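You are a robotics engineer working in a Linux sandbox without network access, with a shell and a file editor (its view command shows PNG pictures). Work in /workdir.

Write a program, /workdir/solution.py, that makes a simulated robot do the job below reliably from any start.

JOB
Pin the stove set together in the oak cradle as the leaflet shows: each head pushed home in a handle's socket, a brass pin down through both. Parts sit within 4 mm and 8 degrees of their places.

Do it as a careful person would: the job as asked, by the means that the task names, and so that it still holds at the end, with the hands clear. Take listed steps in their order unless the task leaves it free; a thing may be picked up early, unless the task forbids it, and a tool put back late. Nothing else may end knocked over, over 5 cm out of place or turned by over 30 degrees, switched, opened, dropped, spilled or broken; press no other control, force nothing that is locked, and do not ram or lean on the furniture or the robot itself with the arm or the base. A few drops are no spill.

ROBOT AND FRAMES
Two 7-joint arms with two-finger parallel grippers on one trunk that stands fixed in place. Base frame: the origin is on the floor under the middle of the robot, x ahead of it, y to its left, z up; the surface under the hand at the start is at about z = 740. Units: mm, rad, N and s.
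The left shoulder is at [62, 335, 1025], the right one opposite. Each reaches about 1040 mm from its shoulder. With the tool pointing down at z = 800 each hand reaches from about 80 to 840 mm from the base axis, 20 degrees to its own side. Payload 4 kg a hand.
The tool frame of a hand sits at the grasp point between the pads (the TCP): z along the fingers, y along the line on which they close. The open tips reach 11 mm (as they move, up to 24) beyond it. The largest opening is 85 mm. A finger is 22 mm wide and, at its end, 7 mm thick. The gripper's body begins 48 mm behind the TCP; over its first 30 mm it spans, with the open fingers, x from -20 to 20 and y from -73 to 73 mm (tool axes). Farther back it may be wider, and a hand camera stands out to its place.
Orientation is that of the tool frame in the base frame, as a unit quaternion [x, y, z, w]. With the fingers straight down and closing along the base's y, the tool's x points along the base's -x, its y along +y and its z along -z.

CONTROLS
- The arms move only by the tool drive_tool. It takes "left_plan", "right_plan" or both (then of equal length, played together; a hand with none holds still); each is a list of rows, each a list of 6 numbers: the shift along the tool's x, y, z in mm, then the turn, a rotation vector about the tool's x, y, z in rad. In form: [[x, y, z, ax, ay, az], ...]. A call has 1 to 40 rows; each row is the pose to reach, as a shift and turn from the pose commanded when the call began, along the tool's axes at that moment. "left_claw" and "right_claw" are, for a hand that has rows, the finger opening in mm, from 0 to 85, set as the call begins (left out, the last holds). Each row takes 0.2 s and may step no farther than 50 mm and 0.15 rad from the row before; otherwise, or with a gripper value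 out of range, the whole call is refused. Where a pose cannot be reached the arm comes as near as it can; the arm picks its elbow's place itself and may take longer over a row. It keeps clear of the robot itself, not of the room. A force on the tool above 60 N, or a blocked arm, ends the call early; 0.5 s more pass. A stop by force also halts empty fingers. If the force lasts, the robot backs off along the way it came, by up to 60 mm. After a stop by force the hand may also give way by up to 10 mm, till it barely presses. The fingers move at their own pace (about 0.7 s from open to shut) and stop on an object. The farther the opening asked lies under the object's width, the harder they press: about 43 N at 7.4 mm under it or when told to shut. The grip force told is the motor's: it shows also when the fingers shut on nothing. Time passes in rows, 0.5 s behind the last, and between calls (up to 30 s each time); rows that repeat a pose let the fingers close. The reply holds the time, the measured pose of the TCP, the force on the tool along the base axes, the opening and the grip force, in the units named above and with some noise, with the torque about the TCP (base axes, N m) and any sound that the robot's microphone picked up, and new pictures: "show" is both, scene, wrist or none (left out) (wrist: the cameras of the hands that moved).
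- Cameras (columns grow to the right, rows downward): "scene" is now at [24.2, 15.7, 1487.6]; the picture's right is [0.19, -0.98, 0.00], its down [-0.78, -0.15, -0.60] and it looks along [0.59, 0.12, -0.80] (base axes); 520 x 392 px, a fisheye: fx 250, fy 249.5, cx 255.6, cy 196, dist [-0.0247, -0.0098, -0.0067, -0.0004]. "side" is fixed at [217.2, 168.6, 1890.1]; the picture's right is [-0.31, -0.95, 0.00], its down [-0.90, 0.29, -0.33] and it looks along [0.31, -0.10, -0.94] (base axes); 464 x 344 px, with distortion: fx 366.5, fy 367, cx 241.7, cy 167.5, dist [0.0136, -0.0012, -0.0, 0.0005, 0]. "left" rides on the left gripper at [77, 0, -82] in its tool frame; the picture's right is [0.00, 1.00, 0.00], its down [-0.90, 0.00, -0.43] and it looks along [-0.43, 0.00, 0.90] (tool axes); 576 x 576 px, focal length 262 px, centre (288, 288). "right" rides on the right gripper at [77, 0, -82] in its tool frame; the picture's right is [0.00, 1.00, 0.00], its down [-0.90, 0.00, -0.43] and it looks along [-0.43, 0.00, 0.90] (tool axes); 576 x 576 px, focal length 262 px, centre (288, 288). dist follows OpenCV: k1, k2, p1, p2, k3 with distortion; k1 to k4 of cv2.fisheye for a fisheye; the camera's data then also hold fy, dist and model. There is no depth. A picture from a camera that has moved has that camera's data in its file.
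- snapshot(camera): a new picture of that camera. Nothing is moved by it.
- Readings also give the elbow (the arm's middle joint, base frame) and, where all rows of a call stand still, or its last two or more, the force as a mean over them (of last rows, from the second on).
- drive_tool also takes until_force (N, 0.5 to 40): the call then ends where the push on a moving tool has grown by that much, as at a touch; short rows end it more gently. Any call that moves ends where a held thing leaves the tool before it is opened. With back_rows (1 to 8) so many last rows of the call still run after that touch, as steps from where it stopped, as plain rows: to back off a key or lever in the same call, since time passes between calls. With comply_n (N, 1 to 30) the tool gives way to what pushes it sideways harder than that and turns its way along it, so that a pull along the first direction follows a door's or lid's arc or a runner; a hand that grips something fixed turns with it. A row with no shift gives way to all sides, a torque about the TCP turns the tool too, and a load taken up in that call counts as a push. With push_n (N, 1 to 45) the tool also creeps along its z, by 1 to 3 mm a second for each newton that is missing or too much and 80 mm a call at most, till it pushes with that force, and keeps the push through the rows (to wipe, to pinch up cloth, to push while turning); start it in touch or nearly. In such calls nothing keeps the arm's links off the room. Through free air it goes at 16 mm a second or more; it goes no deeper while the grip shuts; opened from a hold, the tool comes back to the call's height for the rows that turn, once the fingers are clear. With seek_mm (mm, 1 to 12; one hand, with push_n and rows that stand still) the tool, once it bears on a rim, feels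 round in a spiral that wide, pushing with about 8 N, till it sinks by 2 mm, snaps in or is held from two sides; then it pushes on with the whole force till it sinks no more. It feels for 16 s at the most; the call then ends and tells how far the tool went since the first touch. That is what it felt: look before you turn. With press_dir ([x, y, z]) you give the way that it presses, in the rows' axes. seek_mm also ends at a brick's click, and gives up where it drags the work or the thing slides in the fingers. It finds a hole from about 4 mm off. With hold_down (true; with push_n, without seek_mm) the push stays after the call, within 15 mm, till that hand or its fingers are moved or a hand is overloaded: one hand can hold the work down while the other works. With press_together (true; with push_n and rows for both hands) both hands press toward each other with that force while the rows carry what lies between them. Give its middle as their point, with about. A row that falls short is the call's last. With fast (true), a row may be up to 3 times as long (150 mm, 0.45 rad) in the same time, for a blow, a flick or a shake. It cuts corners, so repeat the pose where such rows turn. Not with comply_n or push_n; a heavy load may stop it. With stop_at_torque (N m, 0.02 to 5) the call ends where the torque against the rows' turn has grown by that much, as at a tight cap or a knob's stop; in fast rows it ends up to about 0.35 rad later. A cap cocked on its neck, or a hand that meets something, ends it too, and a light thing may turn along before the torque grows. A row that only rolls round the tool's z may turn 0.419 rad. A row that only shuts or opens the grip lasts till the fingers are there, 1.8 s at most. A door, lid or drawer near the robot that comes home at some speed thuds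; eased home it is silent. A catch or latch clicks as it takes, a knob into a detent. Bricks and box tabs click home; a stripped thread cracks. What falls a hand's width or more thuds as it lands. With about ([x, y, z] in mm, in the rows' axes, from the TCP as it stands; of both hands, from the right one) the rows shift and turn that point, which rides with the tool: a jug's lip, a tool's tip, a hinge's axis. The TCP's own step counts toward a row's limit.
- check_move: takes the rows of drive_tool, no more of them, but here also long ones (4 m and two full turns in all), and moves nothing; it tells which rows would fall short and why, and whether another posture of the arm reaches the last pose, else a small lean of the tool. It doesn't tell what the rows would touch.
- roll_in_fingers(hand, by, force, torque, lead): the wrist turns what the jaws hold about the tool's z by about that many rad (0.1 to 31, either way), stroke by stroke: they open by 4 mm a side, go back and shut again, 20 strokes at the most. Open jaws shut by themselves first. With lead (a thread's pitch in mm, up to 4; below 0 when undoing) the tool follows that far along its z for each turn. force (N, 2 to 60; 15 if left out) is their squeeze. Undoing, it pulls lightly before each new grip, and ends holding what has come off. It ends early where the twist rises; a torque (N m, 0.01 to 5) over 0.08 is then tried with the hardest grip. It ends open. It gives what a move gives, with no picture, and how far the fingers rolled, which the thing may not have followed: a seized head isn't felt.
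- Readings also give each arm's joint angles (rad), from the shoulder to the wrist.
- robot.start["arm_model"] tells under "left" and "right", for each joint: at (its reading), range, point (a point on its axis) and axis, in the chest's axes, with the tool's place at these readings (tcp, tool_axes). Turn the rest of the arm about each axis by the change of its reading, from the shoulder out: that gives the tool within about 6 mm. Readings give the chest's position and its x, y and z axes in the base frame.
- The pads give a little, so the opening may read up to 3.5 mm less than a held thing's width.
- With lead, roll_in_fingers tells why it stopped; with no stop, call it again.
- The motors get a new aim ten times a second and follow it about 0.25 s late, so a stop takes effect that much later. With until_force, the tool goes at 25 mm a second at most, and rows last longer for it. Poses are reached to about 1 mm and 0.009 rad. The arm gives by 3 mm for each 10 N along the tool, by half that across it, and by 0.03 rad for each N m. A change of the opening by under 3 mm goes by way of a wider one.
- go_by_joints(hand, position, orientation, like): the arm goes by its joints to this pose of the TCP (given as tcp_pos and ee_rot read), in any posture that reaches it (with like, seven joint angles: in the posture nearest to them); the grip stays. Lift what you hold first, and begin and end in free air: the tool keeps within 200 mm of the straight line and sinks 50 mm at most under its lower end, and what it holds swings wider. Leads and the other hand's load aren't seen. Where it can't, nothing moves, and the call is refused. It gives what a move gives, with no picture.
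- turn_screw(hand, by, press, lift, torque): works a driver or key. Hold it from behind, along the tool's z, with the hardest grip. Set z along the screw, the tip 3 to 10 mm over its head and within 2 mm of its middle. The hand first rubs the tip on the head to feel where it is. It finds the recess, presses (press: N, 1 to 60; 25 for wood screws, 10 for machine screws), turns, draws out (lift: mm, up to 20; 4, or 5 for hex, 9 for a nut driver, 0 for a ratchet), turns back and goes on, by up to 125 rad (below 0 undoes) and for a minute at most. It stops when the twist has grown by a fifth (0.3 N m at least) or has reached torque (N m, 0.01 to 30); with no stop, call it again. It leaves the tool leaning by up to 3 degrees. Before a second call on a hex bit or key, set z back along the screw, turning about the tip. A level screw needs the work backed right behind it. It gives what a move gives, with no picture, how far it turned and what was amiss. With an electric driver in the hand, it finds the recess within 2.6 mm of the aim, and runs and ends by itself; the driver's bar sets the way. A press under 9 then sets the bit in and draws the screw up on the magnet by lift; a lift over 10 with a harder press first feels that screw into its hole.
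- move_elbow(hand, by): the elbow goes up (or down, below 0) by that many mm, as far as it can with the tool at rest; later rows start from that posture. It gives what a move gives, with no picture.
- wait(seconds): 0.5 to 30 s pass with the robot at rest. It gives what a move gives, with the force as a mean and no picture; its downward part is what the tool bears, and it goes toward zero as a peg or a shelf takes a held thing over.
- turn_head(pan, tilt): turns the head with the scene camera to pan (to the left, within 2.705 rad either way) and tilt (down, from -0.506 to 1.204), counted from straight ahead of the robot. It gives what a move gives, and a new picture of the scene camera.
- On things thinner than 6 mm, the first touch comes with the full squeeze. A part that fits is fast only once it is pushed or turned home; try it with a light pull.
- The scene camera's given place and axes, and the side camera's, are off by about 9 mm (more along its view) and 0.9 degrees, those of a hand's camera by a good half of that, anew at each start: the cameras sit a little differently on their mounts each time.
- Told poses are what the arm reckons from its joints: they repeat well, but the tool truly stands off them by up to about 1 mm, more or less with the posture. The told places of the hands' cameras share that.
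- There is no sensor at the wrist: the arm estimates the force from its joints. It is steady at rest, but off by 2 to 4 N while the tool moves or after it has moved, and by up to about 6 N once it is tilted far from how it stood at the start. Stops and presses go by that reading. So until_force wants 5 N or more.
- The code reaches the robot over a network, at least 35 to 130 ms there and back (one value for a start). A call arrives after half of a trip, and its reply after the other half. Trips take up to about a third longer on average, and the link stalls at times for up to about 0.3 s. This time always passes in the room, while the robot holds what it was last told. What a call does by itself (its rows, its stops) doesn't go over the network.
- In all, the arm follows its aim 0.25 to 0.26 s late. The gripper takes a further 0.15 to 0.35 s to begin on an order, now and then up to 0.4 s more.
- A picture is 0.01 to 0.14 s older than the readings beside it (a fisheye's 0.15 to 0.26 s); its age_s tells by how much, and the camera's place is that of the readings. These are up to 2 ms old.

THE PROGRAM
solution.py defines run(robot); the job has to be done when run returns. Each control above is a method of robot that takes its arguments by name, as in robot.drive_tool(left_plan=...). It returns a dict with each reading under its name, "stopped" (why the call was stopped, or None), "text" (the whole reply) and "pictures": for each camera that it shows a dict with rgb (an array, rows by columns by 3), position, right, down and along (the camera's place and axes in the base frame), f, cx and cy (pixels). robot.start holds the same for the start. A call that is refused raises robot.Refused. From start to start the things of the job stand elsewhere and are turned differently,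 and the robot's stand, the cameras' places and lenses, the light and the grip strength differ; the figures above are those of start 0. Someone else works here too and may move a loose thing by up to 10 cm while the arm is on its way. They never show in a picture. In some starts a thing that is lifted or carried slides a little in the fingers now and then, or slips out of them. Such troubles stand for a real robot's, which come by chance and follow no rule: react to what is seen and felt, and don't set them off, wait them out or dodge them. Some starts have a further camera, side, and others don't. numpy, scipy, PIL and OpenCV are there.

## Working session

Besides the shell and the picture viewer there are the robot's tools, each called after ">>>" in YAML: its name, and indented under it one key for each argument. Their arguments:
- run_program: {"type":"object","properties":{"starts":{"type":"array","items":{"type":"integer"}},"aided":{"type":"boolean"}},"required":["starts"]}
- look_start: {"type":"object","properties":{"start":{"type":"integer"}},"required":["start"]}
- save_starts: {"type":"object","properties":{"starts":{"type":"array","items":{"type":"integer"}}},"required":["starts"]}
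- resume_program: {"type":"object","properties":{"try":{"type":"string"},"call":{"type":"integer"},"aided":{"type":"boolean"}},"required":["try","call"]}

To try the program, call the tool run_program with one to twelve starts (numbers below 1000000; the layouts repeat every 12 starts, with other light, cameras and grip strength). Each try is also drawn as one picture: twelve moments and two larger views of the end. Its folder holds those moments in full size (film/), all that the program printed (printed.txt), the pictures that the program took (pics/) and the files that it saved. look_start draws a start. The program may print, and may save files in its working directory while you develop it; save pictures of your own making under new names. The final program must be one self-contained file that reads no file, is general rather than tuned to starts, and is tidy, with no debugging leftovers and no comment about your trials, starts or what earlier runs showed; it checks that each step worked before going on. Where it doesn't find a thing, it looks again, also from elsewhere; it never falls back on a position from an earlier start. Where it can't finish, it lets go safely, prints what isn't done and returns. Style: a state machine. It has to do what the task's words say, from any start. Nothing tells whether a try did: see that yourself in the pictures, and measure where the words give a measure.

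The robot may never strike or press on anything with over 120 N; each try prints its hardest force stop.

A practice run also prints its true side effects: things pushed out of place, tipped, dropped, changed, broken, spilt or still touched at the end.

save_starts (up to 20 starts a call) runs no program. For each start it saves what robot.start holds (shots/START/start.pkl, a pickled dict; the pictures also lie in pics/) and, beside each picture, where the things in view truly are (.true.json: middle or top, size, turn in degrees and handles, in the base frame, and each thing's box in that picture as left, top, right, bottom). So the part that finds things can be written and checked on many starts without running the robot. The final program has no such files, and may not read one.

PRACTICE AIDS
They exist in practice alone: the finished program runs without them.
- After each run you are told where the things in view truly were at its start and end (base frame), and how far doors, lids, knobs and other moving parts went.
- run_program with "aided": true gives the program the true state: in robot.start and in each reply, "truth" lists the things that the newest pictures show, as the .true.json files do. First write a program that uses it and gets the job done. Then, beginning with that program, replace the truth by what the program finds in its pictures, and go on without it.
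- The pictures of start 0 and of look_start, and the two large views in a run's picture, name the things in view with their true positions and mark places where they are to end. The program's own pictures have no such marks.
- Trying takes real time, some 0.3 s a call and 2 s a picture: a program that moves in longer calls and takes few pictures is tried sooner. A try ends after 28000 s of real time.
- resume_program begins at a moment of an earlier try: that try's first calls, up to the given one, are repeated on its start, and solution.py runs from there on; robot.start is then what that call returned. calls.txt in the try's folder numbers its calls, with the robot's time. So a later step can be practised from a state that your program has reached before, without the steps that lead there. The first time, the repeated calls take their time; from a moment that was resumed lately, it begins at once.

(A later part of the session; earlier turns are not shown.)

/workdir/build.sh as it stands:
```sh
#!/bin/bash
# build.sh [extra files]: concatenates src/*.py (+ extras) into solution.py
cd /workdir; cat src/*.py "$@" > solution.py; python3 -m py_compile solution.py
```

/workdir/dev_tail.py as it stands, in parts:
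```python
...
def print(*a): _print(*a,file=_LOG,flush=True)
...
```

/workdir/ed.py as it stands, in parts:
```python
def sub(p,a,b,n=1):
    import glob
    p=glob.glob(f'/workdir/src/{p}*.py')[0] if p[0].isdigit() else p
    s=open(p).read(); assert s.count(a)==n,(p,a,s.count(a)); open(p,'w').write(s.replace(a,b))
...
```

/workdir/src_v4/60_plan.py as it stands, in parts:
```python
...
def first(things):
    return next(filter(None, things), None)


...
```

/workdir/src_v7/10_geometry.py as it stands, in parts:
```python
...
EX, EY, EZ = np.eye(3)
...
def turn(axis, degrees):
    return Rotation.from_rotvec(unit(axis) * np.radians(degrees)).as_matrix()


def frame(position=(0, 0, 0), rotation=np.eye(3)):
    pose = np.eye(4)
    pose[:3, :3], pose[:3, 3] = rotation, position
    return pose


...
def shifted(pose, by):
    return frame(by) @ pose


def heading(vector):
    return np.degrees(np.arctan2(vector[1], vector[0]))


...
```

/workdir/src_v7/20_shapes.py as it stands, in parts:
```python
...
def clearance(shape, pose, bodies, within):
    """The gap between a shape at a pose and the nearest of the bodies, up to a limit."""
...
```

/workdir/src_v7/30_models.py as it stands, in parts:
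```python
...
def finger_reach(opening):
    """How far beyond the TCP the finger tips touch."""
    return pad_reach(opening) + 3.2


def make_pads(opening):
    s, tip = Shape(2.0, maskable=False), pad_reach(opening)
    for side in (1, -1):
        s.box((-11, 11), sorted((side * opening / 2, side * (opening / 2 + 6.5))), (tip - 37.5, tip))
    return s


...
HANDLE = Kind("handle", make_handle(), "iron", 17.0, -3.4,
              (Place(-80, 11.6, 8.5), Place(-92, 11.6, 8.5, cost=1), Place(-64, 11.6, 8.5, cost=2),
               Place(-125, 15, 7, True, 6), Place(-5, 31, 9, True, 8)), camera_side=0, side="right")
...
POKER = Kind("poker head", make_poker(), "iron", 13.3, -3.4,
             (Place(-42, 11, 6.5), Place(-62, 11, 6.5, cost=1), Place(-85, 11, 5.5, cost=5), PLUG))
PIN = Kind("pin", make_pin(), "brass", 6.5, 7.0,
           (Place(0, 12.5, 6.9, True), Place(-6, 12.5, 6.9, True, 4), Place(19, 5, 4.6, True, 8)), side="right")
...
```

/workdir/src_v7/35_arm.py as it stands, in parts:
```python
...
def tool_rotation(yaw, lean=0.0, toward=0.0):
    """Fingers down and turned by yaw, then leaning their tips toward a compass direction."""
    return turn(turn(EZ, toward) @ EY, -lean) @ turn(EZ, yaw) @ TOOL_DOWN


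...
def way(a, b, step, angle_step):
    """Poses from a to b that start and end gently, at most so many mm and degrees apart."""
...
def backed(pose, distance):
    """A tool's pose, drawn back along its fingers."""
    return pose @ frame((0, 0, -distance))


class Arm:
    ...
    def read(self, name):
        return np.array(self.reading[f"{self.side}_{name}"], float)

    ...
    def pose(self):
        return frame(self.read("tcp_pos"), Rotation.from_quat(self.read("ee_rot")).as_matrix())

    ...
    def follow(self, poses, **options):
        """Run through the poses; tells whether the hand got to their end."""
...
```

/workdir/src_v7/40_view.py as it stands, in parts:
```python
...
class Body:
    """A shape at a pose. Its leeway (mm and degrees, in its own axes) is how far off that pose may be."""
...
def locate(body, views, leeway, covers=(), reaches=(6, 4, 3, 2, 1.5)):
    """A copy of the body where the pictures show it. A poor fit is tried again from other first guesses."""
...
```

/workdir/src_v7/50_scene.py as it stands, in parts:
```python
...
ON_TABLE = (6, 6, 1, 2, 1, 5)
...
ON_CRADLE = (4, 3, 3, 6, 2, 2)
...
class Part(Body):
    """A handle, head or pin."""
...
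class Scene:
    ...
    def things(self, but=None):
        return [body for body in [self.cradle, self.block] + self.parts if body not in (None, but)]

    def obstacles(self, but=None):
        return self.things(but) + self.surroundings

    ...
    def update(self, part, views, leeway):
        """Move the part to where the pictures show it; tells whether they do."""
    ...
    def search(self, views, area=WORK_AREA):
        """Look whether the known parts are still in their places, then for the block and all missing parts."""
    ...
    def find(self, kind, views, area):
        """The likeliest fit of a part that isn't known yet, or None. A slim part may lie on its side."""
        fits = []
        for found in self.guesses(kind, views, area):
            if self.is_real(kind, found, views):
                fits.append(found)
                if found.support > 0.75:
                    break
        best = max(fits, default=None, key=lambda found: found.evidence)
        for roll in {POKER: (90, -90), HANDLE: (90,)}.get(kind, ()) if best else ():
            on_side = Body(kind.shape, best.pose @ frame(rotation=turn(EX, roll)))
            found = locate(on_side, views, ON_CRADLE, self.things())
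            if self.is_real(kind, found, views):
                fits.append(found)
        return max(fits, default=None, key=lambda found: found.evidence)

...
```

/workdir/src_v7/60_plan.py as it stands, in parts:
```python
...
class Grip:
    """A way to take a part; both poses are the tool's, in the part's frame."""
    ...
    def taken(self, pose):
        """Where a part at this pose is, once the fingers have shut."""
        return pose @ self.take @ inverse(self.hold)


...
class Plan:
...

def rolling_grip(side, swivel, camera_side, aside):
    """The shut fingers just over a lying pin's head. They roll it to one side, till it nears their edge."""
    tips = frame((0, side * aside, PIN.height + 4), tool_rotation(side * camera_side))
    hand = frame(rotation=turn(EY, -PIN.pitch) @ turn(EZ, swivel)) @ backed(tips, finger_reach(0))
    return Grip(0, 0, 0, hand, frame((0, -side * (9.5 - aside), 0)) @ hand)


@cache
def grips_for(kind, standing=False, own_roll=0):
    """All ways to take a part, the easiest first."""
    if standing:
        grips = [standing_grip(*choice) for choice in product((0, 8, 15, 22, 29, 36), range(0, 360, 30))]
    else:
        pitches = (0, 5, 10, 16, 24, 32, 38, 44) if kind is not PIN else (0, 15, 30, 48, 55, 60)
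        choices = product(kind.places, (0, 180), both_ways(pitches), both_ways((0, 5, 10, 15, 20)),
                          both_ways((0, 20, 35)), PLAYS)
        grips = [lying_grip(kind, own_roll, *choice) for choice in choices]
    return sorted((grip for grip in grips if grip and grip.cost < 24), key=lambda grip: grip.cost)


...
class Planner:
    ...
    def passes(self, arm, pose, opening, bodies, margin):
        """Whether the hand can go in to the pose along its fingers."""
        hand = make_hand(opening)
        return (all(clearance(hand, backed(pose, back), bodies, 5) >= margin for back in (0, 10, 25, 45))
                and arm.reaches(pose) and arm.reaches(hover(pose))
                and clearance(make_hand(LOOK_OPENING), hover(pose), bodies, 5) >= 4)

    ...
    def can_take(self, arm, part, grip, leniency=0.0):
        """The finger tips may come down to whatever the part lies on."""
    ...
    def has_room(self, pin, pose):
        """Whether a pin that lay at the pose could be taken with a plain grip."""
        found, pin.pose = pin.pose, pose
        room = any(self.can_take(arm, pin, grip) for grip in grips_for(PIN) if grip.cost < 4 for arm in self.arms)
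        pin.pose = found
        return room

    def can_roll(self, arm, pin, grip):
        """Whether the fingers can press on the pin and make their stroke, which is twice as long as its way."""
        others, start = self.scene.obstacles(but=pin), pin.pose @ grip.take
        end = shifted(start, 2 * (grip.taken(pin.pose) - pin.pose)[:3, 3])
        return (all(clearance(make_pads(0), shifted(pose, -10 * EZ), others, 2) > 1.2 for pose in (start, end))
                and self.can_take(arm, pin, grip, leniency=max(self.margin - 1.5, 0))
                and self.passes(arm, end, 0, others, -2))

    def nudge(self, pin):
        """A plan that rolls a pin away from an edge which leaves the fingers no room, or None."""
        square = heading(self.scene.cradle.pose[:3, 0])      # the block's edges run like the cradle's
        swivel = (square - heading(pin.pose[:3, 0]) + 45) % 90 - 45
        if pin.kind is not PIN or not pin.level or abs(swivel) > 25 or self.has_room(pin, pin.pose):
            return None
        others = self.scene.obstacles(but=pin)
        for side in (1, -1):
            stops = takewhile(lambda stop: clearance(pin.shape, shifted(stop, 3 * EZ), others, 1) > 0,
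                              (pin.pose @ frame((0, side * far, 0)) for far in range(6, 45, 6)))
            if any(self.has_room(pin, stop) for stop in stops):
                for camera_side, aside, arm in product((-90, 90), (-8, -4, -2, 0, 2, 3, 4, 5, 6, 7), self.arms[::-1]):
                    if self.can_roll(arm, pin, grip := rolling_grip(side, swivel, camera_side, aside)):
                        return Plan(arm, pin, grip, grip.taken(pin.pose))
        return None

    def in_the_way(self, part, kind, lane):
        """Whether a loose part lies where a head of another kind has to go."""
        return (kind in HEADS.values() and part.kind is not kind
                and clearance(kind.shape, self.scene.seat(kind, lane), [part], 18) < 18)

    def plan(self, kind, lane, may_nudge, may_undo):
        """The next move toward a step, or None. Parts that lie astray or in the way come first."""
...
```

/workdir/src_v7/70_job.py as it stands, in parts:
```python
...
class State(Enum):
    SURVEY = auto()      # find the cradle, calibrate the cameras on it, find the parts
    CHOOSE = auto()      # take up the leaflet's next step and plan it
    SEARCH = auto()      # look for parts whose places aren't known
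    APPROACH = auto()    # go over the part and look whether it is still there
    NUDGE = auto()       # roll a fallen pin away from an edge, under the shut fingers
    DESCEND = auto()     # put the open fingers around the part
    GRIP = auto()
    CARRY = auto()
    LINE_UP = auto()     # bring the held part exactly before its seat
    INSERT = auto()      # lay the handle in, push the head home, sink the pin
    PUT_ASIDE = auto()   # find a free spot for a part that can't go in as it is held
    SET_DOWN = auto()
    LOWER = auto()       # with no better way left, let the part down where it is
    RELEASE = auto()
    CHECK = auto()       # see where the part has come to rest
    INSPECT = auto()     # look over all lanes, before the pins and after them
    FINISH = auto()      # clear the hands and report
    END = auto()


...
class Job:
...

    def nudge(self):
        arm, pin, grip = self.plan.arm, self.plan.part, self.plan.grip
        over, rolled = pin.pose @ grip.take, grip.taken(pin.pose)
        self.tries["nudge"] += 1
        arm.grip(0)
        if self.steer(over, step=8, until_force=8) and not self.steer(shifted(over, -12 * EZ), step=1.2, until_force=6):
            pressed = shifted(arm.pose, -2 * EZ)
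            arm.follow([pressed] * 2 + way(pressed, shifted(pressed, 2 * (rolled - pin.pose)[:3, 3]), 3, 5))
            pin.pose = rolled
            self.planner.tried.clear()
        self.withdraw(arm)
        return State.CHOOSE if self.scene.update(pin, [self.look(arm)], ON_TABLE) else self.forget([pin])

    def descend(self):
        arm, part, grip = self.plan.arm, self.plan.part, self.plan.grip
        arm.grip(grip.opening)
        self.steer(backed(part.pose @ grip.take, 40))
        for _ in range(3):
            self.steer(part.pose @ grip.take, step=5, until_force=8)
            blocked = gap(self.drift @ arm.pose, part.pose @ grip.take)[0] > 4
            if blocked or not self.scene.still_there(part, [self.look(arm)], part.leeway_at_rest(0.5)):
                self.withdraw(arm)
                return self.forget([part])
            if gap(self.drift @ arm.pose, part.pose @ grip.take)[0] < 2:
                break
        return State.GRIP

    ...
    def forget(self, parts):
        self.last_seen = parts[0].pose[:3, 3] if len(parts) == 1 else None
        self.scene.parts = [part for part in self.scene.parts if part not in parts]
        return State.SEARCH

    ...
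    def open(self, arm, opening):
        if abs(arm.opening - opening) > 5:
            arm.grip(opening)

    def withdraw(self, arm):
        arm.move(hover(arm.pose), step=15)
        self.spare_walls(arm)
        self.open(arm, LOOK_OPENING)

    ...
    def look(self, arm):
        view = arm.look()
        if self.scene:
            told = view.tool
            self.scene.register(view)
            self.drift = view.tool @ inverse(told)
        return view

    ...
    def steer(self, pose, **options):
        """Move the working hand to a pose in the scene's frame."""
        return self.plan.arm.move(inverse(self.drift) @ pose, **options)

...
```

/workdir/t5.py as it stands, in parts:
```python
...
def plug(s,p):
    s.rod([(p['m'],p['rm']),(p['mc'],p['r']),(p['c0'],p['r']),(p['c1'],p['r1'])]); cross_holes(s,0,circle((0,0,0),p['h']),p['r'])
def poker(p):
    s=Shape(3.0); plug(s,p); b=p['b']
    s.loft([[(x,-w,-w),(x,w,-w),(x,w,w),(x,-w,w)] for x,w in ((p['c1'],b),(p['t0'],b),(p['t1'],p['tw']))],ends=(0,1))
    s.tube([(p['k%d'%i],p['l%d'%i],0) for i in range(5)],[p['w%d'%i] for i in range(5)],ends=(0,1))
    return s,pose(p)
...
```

>>> run_program:
  starts: [0,2,4,6,10,11]
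  aided: true

```text
start 0: the program ran to its end; ended at 881 s after 415 calls; force stops 0; side effects: none; picture: runs/039_start0/film.png
truly, at the start (base frame, mm): socket handle middle [696.0, -196.0, 751.0], turned 2.0 degrees; poker head middle [433.0, 380.0, 749.0], turned -72.0 degrees; brass pin middle [512.0, -226.0, 770.0], turned -90.0 degrees; socket handle middle [677.0, -272.0, 751.0], turned -6.0 degrees; shovel head middle [629.0, 377.0, 752.0], turned -86.0 degrees; brass pin middle [512.0, -269.0, 771.0], turned -90.0 degrees; socket handle middle [604.0, -382.0, 751.0], turned -5.0 degrees; stove broom head middle [802.0, 537.0, 752.0], turned -87.0 degrees; brass pin middle [513.0, -314.0, 771.0], turned -90.0 degrees
truly, at the end (base frame, mm): socket handle middle [638.0, -6.0, 786.0], turned -90.0 degrees; poker head middle [568.0, 164.0, 785.0], turned -90.0 degrees; socket handle middle [555.0, -6.0, 786.0], turned -90.0 degrees; shovel head middle [639.0, 161.0, 785.0], turned -90.0 degrees; socket handle middle [742.0, -6.0, 786.0], turned -90.0 degrees; stove broom head middle [742.0, 164.0, 785.0], turned -90.0 degrees
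['The stove set is pinned together.\n'] calls 415

start 2: the program ran to its end; ended at 1124 s after 504 calls; force stops 0; side effects: none; picture: runs/039_start2/film.png
truly, at the start (base frame, mm): socket handle middle [656.0, -124.0, 751.0], turned 5.0 degrees; poker head middle [471.0, 400.0, 749.0], turned -106.0 degrees; brass pin middle [512.0, -176.0, 770.0], turned -90.0 degrees; socket handle middle [742.0, -235.0, 751.0], turned 1.0 degrees; shovel head middle [644.0, 421.0, 752.0], turned -69.0 degrees; brass pin middle [512.0, -219.0, 771.0], turned -90.0 degrees; socket handle middle [648.0, -346.0, 751.0], turned -1.0 degrees; stove broom head middle [803.0, 520.0, 752.0], turned -87.0 degrees; brass pin middle [513.0, -264.0, 771.0], turned -90.0 degrees
truly, at the end (base frame, mm): socket handle middle [742.0, 43.0, 786.0], turned -90.0 degrees; poker head middle [568.0, 214.0, 785.0], turned -90.0 degrees; socket handle middle [556.0, 44.0, 786.0], turned -90.0 degrees; shovel head middle [638.0, 211.0, 785.0], turned -90.0 degrees; socket handle middle [638.0, 43.0, 786.0], turned -90.0 degrees; stove broom head middle [743.0, 213.0, 785.0], turned -92.0 degrees
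['The stove set is pinned together.\n'] calls 504

start 4: the program ran to its end; ended at 824 s after 374 calls; force stops 0; side effects: none; picture: runs/039_start4/film.png
truly, at the start (base frame, mm): socket handle middle [604.0, -116.0, 751.0], turned -8.0 degrees; poker head middle [481.0, 338.0, 749.0], turned -81.0 degrees; brass pin middle [512.0, -176.0, 770.0], turned -90.0 degrees; socket handle middle [674.0, -219.0, 751.0], turned 2.0 degrees; shovel head middle [368.0, 223.0, 752.0], turned 87.0 degrees; brass pin middle [512.0, -219.0, 771.0], turned -90.0 degrees; socket handle middle [586.0, -336.0, 751.0], turned 4.0 degrees; stove broom head middle [754.0, 537.0, 752.0], turned -12.0 degrees; brass pin middle [513.0, -264.0, 771.0], turned -90.0 degrees
truly, at the end (base frame, mm): socket handle middle [742.0, 44.0, 786.0], turned -90.0 degrees; poker head middle [568.0, 214.0, 785.0], turned -90.0 degrees; brass pin middle [556.0, 138.0, 788.0], turned -100.0 degrees; socket handle middle [556.0, 44.0, 786.0], turned -90.0 degrees; shovel head middle [638.0, 212.0, 785.0], turned -90.0 degrees; brass pin middle [743.0, 139.0, 788.0], turned -60.0 degrees; socket handle middle [638.0, 44.0, 786.0], turned -90.0 degrees; stove broom head middle [742.0, 214.0, 785.0], turned -90.0 degrees; brass pin middle [639.0, 138.0, 788.0], turned -68.0 degrees
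['The stove set is pinned together.\n'] calls 374

start 6: the program ran to its end; ended at 1519 s after 687 calls; force stops 0; side effects: none; picture: runs/039_start6/film.png
truly, at the start (base frame, mm): socket handle middle [698.0, -115.0, 751.0], turned -8.0 degrees; poker head middle [454.0, 379.0, 749.0], turned -92.0 degrees; brass pin middle [512.0, -176.0, 770.0], turned -90.0 degrees; socket handle middle [674.0, -206.0, 751.0], turned -1.0 degrees; shovel head middle [625.0, 476.0, 752.0], turned -90.0 degrees; brass pin middle [512.0, -219.0, 771.0], turned -90.0 degrees; socket handle middle [599.0, -319.0, 751.0], turned -5.0 degrees; stove broom head middle [825.0, 481.0, 752.0], turned -18.0 degrees; brass pin middle [513.0, -264.0, 771.0], turned -90.0 degrees; stove set leaflet middle [929.0, 110.0, 873.0], turned -90.0 degrees
truly, at the end (base frame, mm): socket handle middle [742.0, 44.0, 786.0], turned -90.0 degrees; poker head middle [568.0, 214.0, 785.0], turned -90.0 degrees; brass pin middle [556.0, 138.0, 788.0], turned -89.0 degrees; socket handle middle [638.0, 44.0, 786.0], turned -90.0 degrees; shovel head middle [638.0, 212.0, 785.0], turned -89.0 degrees; socket handle middle [555.0, 44.0, 786.0], turned -90.0 degrees; stove broom head middle [742.0, 214.0, 785.0], turned -90.0 degrees; brass pin middle [639.0, 138.0, 788.0], turned -66.0 degrees
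['The stove set is pinned together.\n'] calls 687

start 10: the program ran to its end; ended at 1243 s after 570 calls; force stops 0; side effects: none; picture: runs/039_start10/film.png
truly, at the start (base frame, mm): socket handle middle [624.0, -162.0, 751.0], turned 4.0 degrees; poker head middle [536.0, 326.0, 749.0], turned -68.0 degrees; brass pin middle [562.0, -226.0, 770.0], turned -90.0 degrees; socket handle middle [732.0, -281.0, 751.0], turned -1.0 degrees; shovel head middle [709.0, 450.0, 752.0], turned -99.0 degrees; brass pin middle [562.0, -269.0, 771.0], turned -90.0 degrees; socket handle middle [714.0, -390.0, 751.0], turned -3.0 degrees; stove broom head middle [920.0, 502.0, 752.0], turned 35.0 degrees; brass pin middle [563.0, -314.0, 771.0], turned -90.0 degrees
truly, at the end (base frame, mm): socket handle middle [792.0, -6.0, 786.0], turned -90.0 degrees; poker head middle [618.0, 164.0, 785.0], turned -90.0 degrees; brass pin middle [689.0, 88.0, 788.0], turned 170.0 degrees; socket handle middle [605.0, -6.0, 786.0], turned -90.0 degrees; shovel head middle [688.0, 161.0, 785.0], turned -90.0 degrees; socket handle middle [688.0, -6.0, 786.0], turned -90.0 degrees; stove broom head middle [794.0, 165.0, 785.0], turned -91.0 degrees; brass pin middle [606.0, 88.0, 788.0], turned 158.0 degrees
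['The stove set is pinned together.\n'] calls 570

start 11: the program ran to its end; ended at 803 s after 348 calls; force stops 0; side effects: none; picture: runs/039_start11/film.png
truly, at the start (base frame, mm): socket handle middle [661.0, -205.0, 751.0], turned -2.0 degrees; poker head middle [516.0, 356.0, 749.0], turned -91.0 degrees; brass pin middle [512.0, -276.0, 770.0], turned -90.0 degrees; socket handle middle [748.0, -307.0, 751.0], turned -3.0 degrees; shovel head middle [657.0, 378.0, 752.0], turned -90.0 degrees; brass pin middle [512.0, -319.0, 771.0], turned -90.0 degrees; socket handle middle [761.0, -428.0, 751.0], turned 13.0 degrees; stove broom head middle [793.0, 387.0, 752.0], turned 105.0 degrees; brass pin middle [513.0, -364.0, 771.0], turned -90.0 degrees
truly, at the end (base frame, mm): socket handle middle [742.0, -56.0, 786.0], turned -90.0 degrees; poker head middle [568.0, 114.0, 785.0], turned -90.0 degrees; socket handle middle [639.0, -56.0, 786.0], turned -90.0 degrees; shovel head middle [638.0, 112.0, 785.0], turned -89.0 degrees; socket handle middle [555.0, -56.0, 786.0], turned -90.0 degrees; stove broom head middle [742.0, 114.0, 785.0], turned -90.0 degrees
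['The stove set is pinned together.\n'] calls 348
```

```bash
cd /workdir && cat > s3.py <<'EOF'
import sys,re,glob
for f in sorted(glob.glob(f'runs/{sys.argv[1]}*/dev.txt')):
    L=[l for l in open(f) if 'fit#' not in l]; c=next(m for l in L if (m:=re.search(r'survey>CHOOSE \[([-\d.]+), ([-\d.]+)',l))); cx,cy=float(c[1]),float(c[2])
    i=next((i for i,l in enumerate(L) if 'DROP' in l),len(L)); out=[]
    for l in L[i:]:
        if 'DROP' in l: out.append('|D')
        elif m:=re.search(r'-(\d+) choose>APPROACH (.) (\w+).*->(\w+|\[).* w(\d+) .*at \[([-\d.]+), ([-\d.]+), ([-\d.]+)\]\[([-\d.]+)',l):
            out.append('%s%s%s%s'%(m[2],'' if m[3]=='pin' else m[3][:3],'N' if m[5]=='0' else '*' if m[4]=='[' else '>',('5' if m[5]=='5' else '')+('' if float(m[8])>780 else '(%d,%d,%d,%d)'%(float(m[6])-cx,float(m[7])-cy,float(m[8])-740,float(m[9])))))
        elif "isn't" in l: out.append('lost')
        elif 'sits in' in l: out.append('ok')
        elif 'PUT_ASIDE' in l or 'REFUSED' in l or 'failed' in l or 'again' in l: out.append(l.split()[1][:14] if l[0]=='#' else l.strip()[:18])
        elif l.startswith(('The st','Not done')): out.append(l.strip()[:30])
        elif 'search>' in l and 'missing []' not in l: out.append('?')
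    print(f.split('/')[1],' '.join(out).replace('|D lost','|D'))
EOF
python3 s3.py 039
```

```text
039_start0 |D r> ok r> |D r> ok r> |D r> ok The stove set is pinned togeth
039_start10 |D r> ok r> |D r> lost rN(-100,-342,6,97) rN(-93,-339,6,98) rN(-80,-335,6,102) r*(-68,-332,6,100) r>(22,-318,6,45) ok r*(-146,-273,8,73) r>(-176,-220,6,90) |D r*(-145,-155,7,113) r>(-177,-168,6,89) ok The stove set is pinned togeth
039_start11 |D r> ok r> |D r> ok r> |D r> ok The stove set is pinned togeth
039_start2 |D lsho* rhan* r*(24,-135,20,-118) rhan>(-226,-118,16,89) ok lsho>(-226,-18,12,-89) ok r> ok r> |D r*5(-32,-125,20,115) r>(21,-316,7,-45) ok r>(-177,-168,6,90) |D r*(-131,-85,8,136) r>(-176,-61,5,89) ok The stove set is pinned togeth
039_start4 |D r> ok r> |D r> ok r> |D rN(-135,-76,8,-82) r*(-152,-78,8,-83) r>(-228,-67,6,-44) ok The stove set is pinned togeth
039_start6 |D r> ok r> |D r> ok r> |D r> ok The stove set is pinned togeth
```

```bash
cd /workdir && for s in 0 11; do grep -v "fit#" runs/039_start$s/dev.txt | grep -E "DROP|APPROACH . pin" | sed -E 's/choose>APPROACH //; s/ c[0-9.]+ w/ w/; s/ cpu.*//' | cut -c1-120; done; echo; grep -v "fit#" runs/039_start6/dev.txt | grep -v -E "approach>DESC|grip>CARRY|carry>SET|line_up>INSERT|insert>REL|check>CH|set_down>|survey|missing \[\]" | sed -E 's/choose>APPROACH //; s/ cpu.*//' | cut -c1-125 | head -60
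```

```text
#234-233 r pin->broom w12 p68 r0 sw120 o30 at [513.0, -315.1, 789.3][169.3, 88.7, 79.5]
DROP pin [508.0, -318.0, 815.0]
#266-265 r pin->broom w12 p68 r0 sw90 o30 at [512.3, -269.5, 789.4][169.5, 88.8, 79.7]
#294-293 r pin->shovel w12 p82 r0 sw120 o30 at [512.2, -226.6, 789.8][167.8, 88.8, 78.1]
DROP pin [512.0, -228.0, 812.0]
#325-324 r pin->shovel w12 p82 r0 sw0 o30 at [511.7, -315.2, 789.6][12.0, 89.5, -156.7]
#352-351 r pin->poker w12 p90 r0 sw120 o30 at [512.6, -228.8, 790.7][-158.6, 88.6, 111.6]
DROP pin [514.0, -227.0, 829.0]
#383-382 r pin->poker w12 p90 r0 sw120 o30 at [510.9, -229.0, 790.2][152.8, 89.0, 63.0]
#174-173 r pin->broom w12 p68 r0 sw120 o30 at [513.7, -364.3, 790.7][173.5, 88.2, 83.5]
DROP pin [508.0, -367.0, 815.0]
#206-205 r pin->broom w12 p68 r0 sw120 o30 at [512.9, -319.1, 790.9][176.2, 88.2, 86.2]
#233-232 r pin->shovel w12 p90 r0 sw120 o30 at [512.6, -276.0, 790.9][172.2, 88.2, 82.2]
DROP pin [514.0, -275.0, 835.0]
#264-263 r pin->shovel w12 p90 r0 sw120 o30 at [514.0, -366.0, 791.5][175.2, 87.3, 85.2]
#288-287 r pin->poker w12 p90 r0 sw30 o30 at [513.0, -278.3, 791.5][173.9, 87.0, 43.0]
DROP pin [515.0, -277.0, 814.0]
#319-318 r pin->poker w12 p90 r0 sw120 o30 at [513.3, -276.0, 791.5][-175.8, 88.1, 94.2]

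#26-25 r handle->broom c4.5 w12 p5 r0 sw0 o30 at [604.1, -100.9, 757.9][171.5, -3.2, -0.8]
the handle sits in the broom lane
#47-46 r handle->shovel c0.0 w12 p0 r0 sw0 o30 at [578.8, -205.1, 758.2][179.3, -3.3, 0.0]
   STOP 57 drive_tool stopped in row 10 (right hand): the held thing left the tool; the commanded pose is now the measured on
the handle isn't in the fingers
#56-60 carry>SEARCH 
#70-69 r handle->shovel c0.0 w12 p0 r0 sw0 o30 at [593.1, -128.2, 757.6][159.2, -3.6, 0.1]
the handle sits in the shovel lane
#91-90 r handle->poker c0.0 w12 p0 r0 sw0 o30 at [504.8, -309.9, 757.1][174.7, -3.2, -1.9]
the handle sits in the poker lane
#115-114 l broom head->broom c2.4 w26 p24 r0 sw0 o44 at [902.4, 456.2, 752.6][-18.9, 0.3, -0.6]
the broom head sits in the broom lane
#141-140 l shovel head->shovel c0.0 w13 p0 r0 sw0 o31 at [625.5, 402.9, 752.3][-90.4, -0.1, 0.6]
the shovel head sits in the shovel lane
#162-161 l poker head->poker c0.5 w11 p-5 r0 sw0 o29 at [439.4, 303.1, 753.5][-91.8, -3.5, -0.8]
the poker head isn't in the fingers
#171-174 carry>SEARCH 
#184-183 l poker head->[410.0, 320.0, 755.5][-90.0, -3.4, 68.0] c0.0 w11 p0 r-90 sw0 o29 at [410.7, 297.9, 753.9][-90.2, -2.9
#201-200 check>SEARCH 
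#211-210 l poker head->[410.0, 320.0, 755.5][-90.0, -3.4, 68.0] c0.0 w11 p0 r-90 sw0 o29 at [405.4, 321.0, 753.3][-91.3, -2.6
#228-227 check>SEARCH 
#238-237 l poker head->[410.0, 320.0, 755.5][-90.0, -3.4, 68.0] c0.0 w11 p0 r-90 sw0 o29 at [405.6, 320.4, 754.5][-91.1, -2.6
#255-254 check>SEARCH 
#265-264 l poker head->[410.0, 320.0, 755.5][-90.0, -3.4, 68.0] c0.0 w11 p0 r-90 sw0 o29 at [405.1, 321.9, 754.7][-91.2, -2.8
#282-281 check>SEARCH 
#292-291 l poker head->[410.0, 320.0, 755.5][-90.0, -3.4, 68.0] c0.0 w11 p0 r-90 sw0 o29 at [405.3, 320.9, 754.6][-91.0, -2.8
#309-308 check>SEARCH 
#319-318 l poker head->[410.0, 320.0, 755.5][-90.0, -3.4, 68.0] c0.0 w11 p0 r-90 sw0 o29 at [405.2, 321.9, 753.3][-91.4, -2.7
the poker head isn't in the fingers
#328-331 carry>SEARCH 
#341-340 l poker head->[410.0, 320.0, 755.5][-90.0, -3.4, 68.0] c0.0 w11 p0 r-90 sw0 o29 at [413.7, 319.9, 754.4][-85.6, -2.7
#358-357 check>SEARCH 
#368-367 l poker head->[410.0, 320.0, 755.5][-90.0, -3.4, 68.0] c0.0 w11 p0 r-90 sw0 o29 at [405.3, 320.5, 754.6][-91.1, -2.5
#385-384 check>SEARCH 
#395-394 l poker head->[410.0, 320.0, 755.5][-90.0, -3.4, 68.0] c0.0 w11 p0 r-90 sw0 o29 at [405.0, 320.6, 754.8][-91.5, -2.7
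#412-411 check>SEARCH 
#422-421 l poker head->[410.0, 320.0, 755.5][-90.0, -3.4, 68.0] c0.0 w11 p0 r-90 sw0 o29 at [406.0, 320.4, 754.2][-91.0, -2.7
#439-438 check>SEARCH 
#449-448 l poker head->[410.0, 320.0, 755.5][-90.0, -3.4, 68.0] c0.0 w11 p0 r-90 sw0 o29 at [405.5, 321.2, 754.4][-91.0, -2.7
   STOP 458 drive_tool stopped in row 9 (left hand): the held thing left the tool; the commanded pose is now the measured one
the poker head isn't in the fingers
#458-461 carry>SEARCH 
#471-470 l poker head->poker c0.5 w11 p-5 r0 sw0 o29 at [454.7, 321.8, 754.4][-82.5, -2.9, 0.0]
the poker head sits in the poker lane
#494-493 choose>INSPECT 
#494-500 inspect>CHOOSE [-0.7,0.5,3.0] [0.5,0.3,0.4] [-0.8,0.1,0.2] [-0.8,0.8,0.6] [-0.9,0.3,0.3] [1.1,0.4,0.8]
#501-500 r pin->broom c3.4 w12 p61 r0 sw60 o30 at [512.9, -263.6, 789.6][165.1, 89.3, 75.2]
DROP pin [504.0, -258.0, 840.0]
the pin isn't in the fingers
#510-516 carry>SEARCH 
#533-532 r pin->broom c3.4 w12 p61 r0 sw60 o30 at [512.1, -218.7, 790.3][167.2, 89.3, 77.3]
the pin sits in the broom lane
#559-558 r pin->shovel c1.5 w12 p75 r0 sw90 o30 at [512.1, -175.6, 790.3][160.4, 89.3, 70.5]
DROP pin [506.0, -176.0, 813.0]
the pin isn't in the fingers
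#570-576 carry>SEARCH 
#593-592 r pin->shovel c1.5 w12 p75 r0 sw60 o30 at [510.1, -266.5, 790.4][146.0, 89.4, 56.1]
#614-615 insert>LINE_UP [-40.7,0.1,0.3,-0.1,0.2,0.1] F[-2.0, 2.0, -0.0]
the pin sits in the shovel lane
#624-623 r pin->poker c0.0 w12 p90 r0 sw90 o30 at [512.2, -175.2, 790.3][-171.8, 89.4, 98.2]
```

```bash
cd /workdir && cat > /tmp/edit9.py <<'EOF'
from ed import *
p='src/60_plan.py'; s=open(p).read()
a=s.index('def rolling_grip('); b=s.index('@cache\ndef grips_for(')
s=s[:a]+'''def rolling_grip(part, side, swivel, camera_side, aside):
    """The shut fingers just over a pin's head or a plug. They roll it to one side, till it nears their edge."""
    x, radius = (0, 6.5) if part.kind is PIN else (-12, 12)
    level = frame(rotation=turn(EX, -part.roll) @ turn(EY, -part.kind.pitch))
    tips = frame(rotation=turn(EZ, swivel)) @ frame((x, side * aside, radius + 4), tool_rotation(side * camera_side))
    hand = backed(tips, finger_reach(0))
    return Grip(0, 0, 0, level @ hand, level @ frame((0, -side * (9.5 - aside), 0)) @ hand)


'''+s[b:]
a=s.index('    def can_roll('); b=s.index('    def in_the_way(')
s=s[:a]+'''    def can_roll(self, arm, part, grip):
        """Whether the fingers can press on the part and make their stroke, which is twice as long as its way."""
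        others, start = self.scene.obstacles(but=part), part.pose @ grip.take
        end = shifted(start, 2 * (grip.taken(part.pose) - part.pose)[:3, 3])
        return (all(clearance(make_pads(0), shifted(pose, -10 * EZ), others, 2) > 1.2 for pose in (start, end))
                and self.can_take(arm, part, grip, leniency=max(self.margin - 1.5, 0))
                and self.passes(arm, end, 0, others, -2))

    def roll(self, part, side, swivel, asides):
        """A plan for one stroke, or None."""
        arms = sorted(self.arms, key=lambda arm: arm.side != part.kind.side)
        for camera_side, aside, arm in product((-90, 90), asides, arms):
            if self.can_roll(arm, part, grip := rolling_grip(part, side, swivel, camera_side, aside)):
                return Plan(arm, part, grip, grip.taken(part.pose))
        return None

    def free_pin(self, pin):
        """A plan that rolls a pin away from an edge which leaves the fingers no room, or None."""
        square = heading(self.scene.cradle.pose[:3, 0])      # the block's edges run like the cradle's
        swivel = (square - heading(pin.pose[:3, 0]) + 45) % 90 - 45
        if not pin.level or abs(swivel) > 25 or self.has_room(pin, pin.pose):
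            return None
        others = self.scene.obstacles(but=pin)

        def helps(side):
            stops = (pin.pose @ frame((0, side * far, 0)) for far in range(6, 45, 6))
            free = takewhile(lambda stop: clearance(pin.shape, shifted(stop, 3 * EZ), others, 1) > 0, stops)
            return any(self.has_room(pin, stop) for stop in free)

        return first(self.roll(pin, side, swivel, (-8, -4, -2, 0, 2, 3, 4, 5, 6, 7)) for side in filter(helps, (1, -1)))

    def right_poker(self, poker):
        """A plan that gives a poker head on its side or its back a quarter turn, or None."""
        upright = Part(POKER, poker.pose @ frame(rotation=turn(EX, -poker.roll)))
        room = clearance(poker.shape, upright.pose @ frame((0, 18, 3)), self.scene.obstacles(but=poker), 2) > 1
        return self.roll(poker, 1, 0, (-8,)) if abs(poker.roll) > 60 and upright.level and room else None

    def nudge(self, part):
        return part.kind is PIN and self.free_pin(part) or part.kind is POKER and self.right_poker(part)

'''+s[b:]
open(p,'w').write(s)
p='src/70_job.py'; s=open(p).read()
a=s.index('    def nudge('); b=s.index('    def descend(')
s=s[:a]+'''    def nudge(self):
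        arm, part, grip = self.plan.arm, self.plan.part, self.plan.grip
        over, rolled = part.pose @ grip.take, grip.taken(part.pose)
        self.tries["nudge"] += 1
        arm.grip(0)
        if self.steer(over, step=8, until_force=8) and not self.steer(shifted(over, -12 * EZ), step=1.2, until_force=6):
            pressed = shifted(arm.pose, -2 * EZ)
            arm.follow([pressed] * 2 + way(pressed, shifted(pressed, 2 * (rolled - part.pose)[:3, 3]), 3, 5))
            part.pose = rolled
            self.planner.tried.clear()
        self.withdraw(arm)
        seen = part.kind is PIN and self.scene.update(part, [self.look(arm)], ON_TABLE)
        return State.CHOOSE if seen else self.forget([part])

'''+s[b:]
open(p,'w').write(s)
sub('70','# roll a fallen pin away from an edge, under the shut fingers','# roll a fallen part under the shut fingers, until it can be gripped')
sub('50','''A slim part may lie on its side."""''','''A slim part may have rolled over."""''')
sub('50','{POKER: (90, -90), HANDLE: (90,)}','{POKER: (90, -90, 180), HANDLE: (90,)}')
sub('50','''            on_side = Body(kind.shape, best.pose @ frame(rotation=turn(EX, roll)))
            found = locate(on_side, views, ON_CRADLE, self.things())
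''','''            rolled = Body(kind.shape, best.pose @ frame(rotation=turn(EX, roll)))
            found = locate(rolled, views, ON_CRADLE, self.things())
''')
EOF
PYTHONPATH=. python3 /tmp/edit9.py; awk 'length>120{print FILENAME": "FNR}' src/*.py; sed -n 95,104p src/40_view.py; python3 mkres.py 039_start6 183 && ./build.sh dev_tail.py dev_resume.py
```

```text
    @property
    def shown(self):
        return self.seen >= 20 and self.support >= 0.55

    @property
    def evidence(self):
        """By how many the edge points that show outnumber those that don't."""
        return self.seen * (2 * self.support - 1)
```

>>> resume_program:
  try: "039_start6"
  call: 183

```text
start 6: the program ran to its end; ended at 708 s after 145 calls; force stops 0; side effects: none; picture: runs/040_start6/film.png
truly, at the start (base frame, mm): socket handle middle [698.0, -115.0, 751.0], turned -8.0 degrees; poker head middle [454.0, 379.0, 749.0], turned -92.0 degrees; brass pin middle [512.0, -176.0, 770.0], turned -90.0 degrees; socket handle middle [674.0, -206.0, 751.0], turned -1.0 degrees; shovel head middle [625.0, 476.0, 752.0], turned -90.0 degrees; brass pin middle [512.0, -219.0, 771.0], turned -90.0 degrees; socket handle middle [599.0, -319.0, 751.0], turned -5.0 degrees; stove broom head middle [825.0, 481.0, 752.0], turned -18.0 degrees; brass pin middle [513.0, -264.0, 771.0], turned -90.0 degrees; stove set leaflet middle [929.0, 110.0, 873.0], turned -90.0 degrees
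truly, at the end (base frame, mm): socket handle middle [742.0, 43.0, 786.0], turned -90.0 degrees; poker head middle [567.0, 214.0, 785.0], turned -90.0 degrees; brass pin middle [556.0, 138.0, 788.0], turned -90.0 degrees; socket handle middle [638.0, 43.0, 786.0], turned -90.0 degrees; shovel head middle [637.0, 211.0, 785.0], turned -90.0 degrees; socket handle middle [555.0, 43.0, 786.0], turned -90.0 degrees; stove broom head middle [742.0, 214.0, 785.0], turned -90.0 degrees; brass pin middle [743.0, 138.0, 788.0], turned -61.0 degrees
['The stove set is pinned together.\n'] calls 145
```

```bash
cd /workdir && d=$(ls -d runs/040*); head -32 $d/dev.txt | sed -E 's/choose>APPROACH //; s/ cpu.*//' | grep -v -E "fit#.* (han|bro|sho|pin)" | cut -c1-150
```

```text
#1-0 l poker head->[428.2, 297.8, 753.9][-90.2, -2.9, 91.6] c0.0 w0 p-3 r-92 sw0 o0 at [410.7, 297.9, 753.9][-90.2, -2.9, 91.6]
     fit#0 pok v4 0.83/266 [1.3,1.3,-1.0,1.2,0.4,0.2]
#5-10 nudge>SEARCH 
     fit#9 pok v14 0.79/1096 [-0.7,1.6,0.6,1.1,0.7,0.6] x4
     fit#10 pok v14 0.90/1098 [-0.0,-0.2,0.0,-0.3,-0.0,-0.1] x4
     fit#11 pok v14 0.89/1012 [-0.0,0.2,-0.0,-0.5,0.0,0.1] x4
     fit#12 pok v14 0.80/1102 [0.0,-0.0,-0.1,0.4,0.1,-0.0] x4
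#11-20 search>CHOOSE missing []
#21-20 l poker head->[448.5, 299.6, 753.7][-87.4, -2.6, 90.7] c0.0 w0 p-3 r-91 sw0 o0 at [431.0, 298.8, 753.7][-87.4, -2.6, 90.7]
     fit#13 pok v24 0.90/266 [1.8,1.0,-0.2,0.7,0.2,0.1]
#25-30 nudge>SEARCH 
     fit#22 pok v34 0.94/1096 [0.0,-0.7,0.6,0.7,0.4,-1.0] x4
     fit#23 pok v34 0.89/1104 [-0.0,-0.1,0.0,1.7,-0.1,-0.2] x4
     fit#24 pok v34 0.91/1014 [-0.0,0.0,-0.0,1.2,0.1,0.2] x4
     fit#25 pok v34 0.84/1103 [-0.1,-0.1,-0.0,1.1,-0.1,0.0] x4
#31-40 search>CHOOSE missing []
```

```bash
cd /workdir && ./build.sh && wc -l solution.py && python3 -m pyflakes solution.py 2>&1 | head -20; grep -n -i -E "truth|debug|dev_|open\(|pickle|imwrite|savez|start [0-9]" solution.py | head; ls runs | tail -3
```

```text
2020 solution.py
python3.13: No module named pyflakes
1714:        self.open(arm, LOOK_OPENING)
1925:    def open(self, arm, opening):
1932:        self.open(arm, LOOK_OPENING)
1957:                self.open(arm, 85)
039_start4
039_start6
040_start6
```

```bash
cd /workdir && cat > unused.py <<'EOF'
import ast,re,sys
src=open('solution.py').read()
t=ast.parse(src)
names=[]
for n in ast.walk(t):
    if isinstance(n,(ast.FunctionDef,ast.ClassDef)): names.append(n.name)
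    elif isinstance(n,ast.Import): names+= [(a.asname or a.name).split('.')[0] for a in n.names]
    elif isinstance(n,ast.ImportFrom): names+= [a.asname or a.name for a in n.names]
for n in t.body:
    if isinstance(n,ast.Assign):
        for x in n.targets:
            for y in ast.walk(x):
                if isinstance(y,ast.Name): names.append(y.id)
for nm in sorted(set(names)):
    c=len(re.findall(r'\b'+nm+r'\b',src))
    if c<2: print('unused',nm)
print(max(len(l) for l in src.splitlines()))
EOF
python3 unused.py; sed -n 1,40p solution.py
```

```text
unused approach
unused check
unused choose
unused descend
unused finish
unused line_up
unused set_down
120
"""Pin the stove set together in its cradle: three handles, broom, shovel, poker, three pins.

The hand cameras find the things by colour and outline, and place them exactly by fitting the
edges of their models. A state machine (Job) takes the leaflet's steps one by one.
"""
from collections import Counter
from contextlib import suppress
from copy import copy
from dataclasses import dataclass, replace
from enum import Enum, auto
from functools import cache, cached_property
from itertools import chain, combinations, islice, product, takewhile

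import cv2
import numpy as np
from scipy.spatial import ConvexHull
from scipy.spatial.transform import Rotation

# ---------------------------------------------------------------- geometry

EX, EY, EZ = np.eye(3)


def first(things):
    return next(filter(None, things), None)


def both_ways(values):
    return sorted({sign * value for value in values for sign in (1, -1)}, key=abs)


def unit(v):
    v = np.asarray(v, float)
    return v / np.maximum(np.linalg.norm(v, axis=-1, keepdims=True), 1e-9)


def turn(axis, degrees):
    return Rotation.from_rotvec(unit(axis) * np.radians(degrees)).as_matrix()
```

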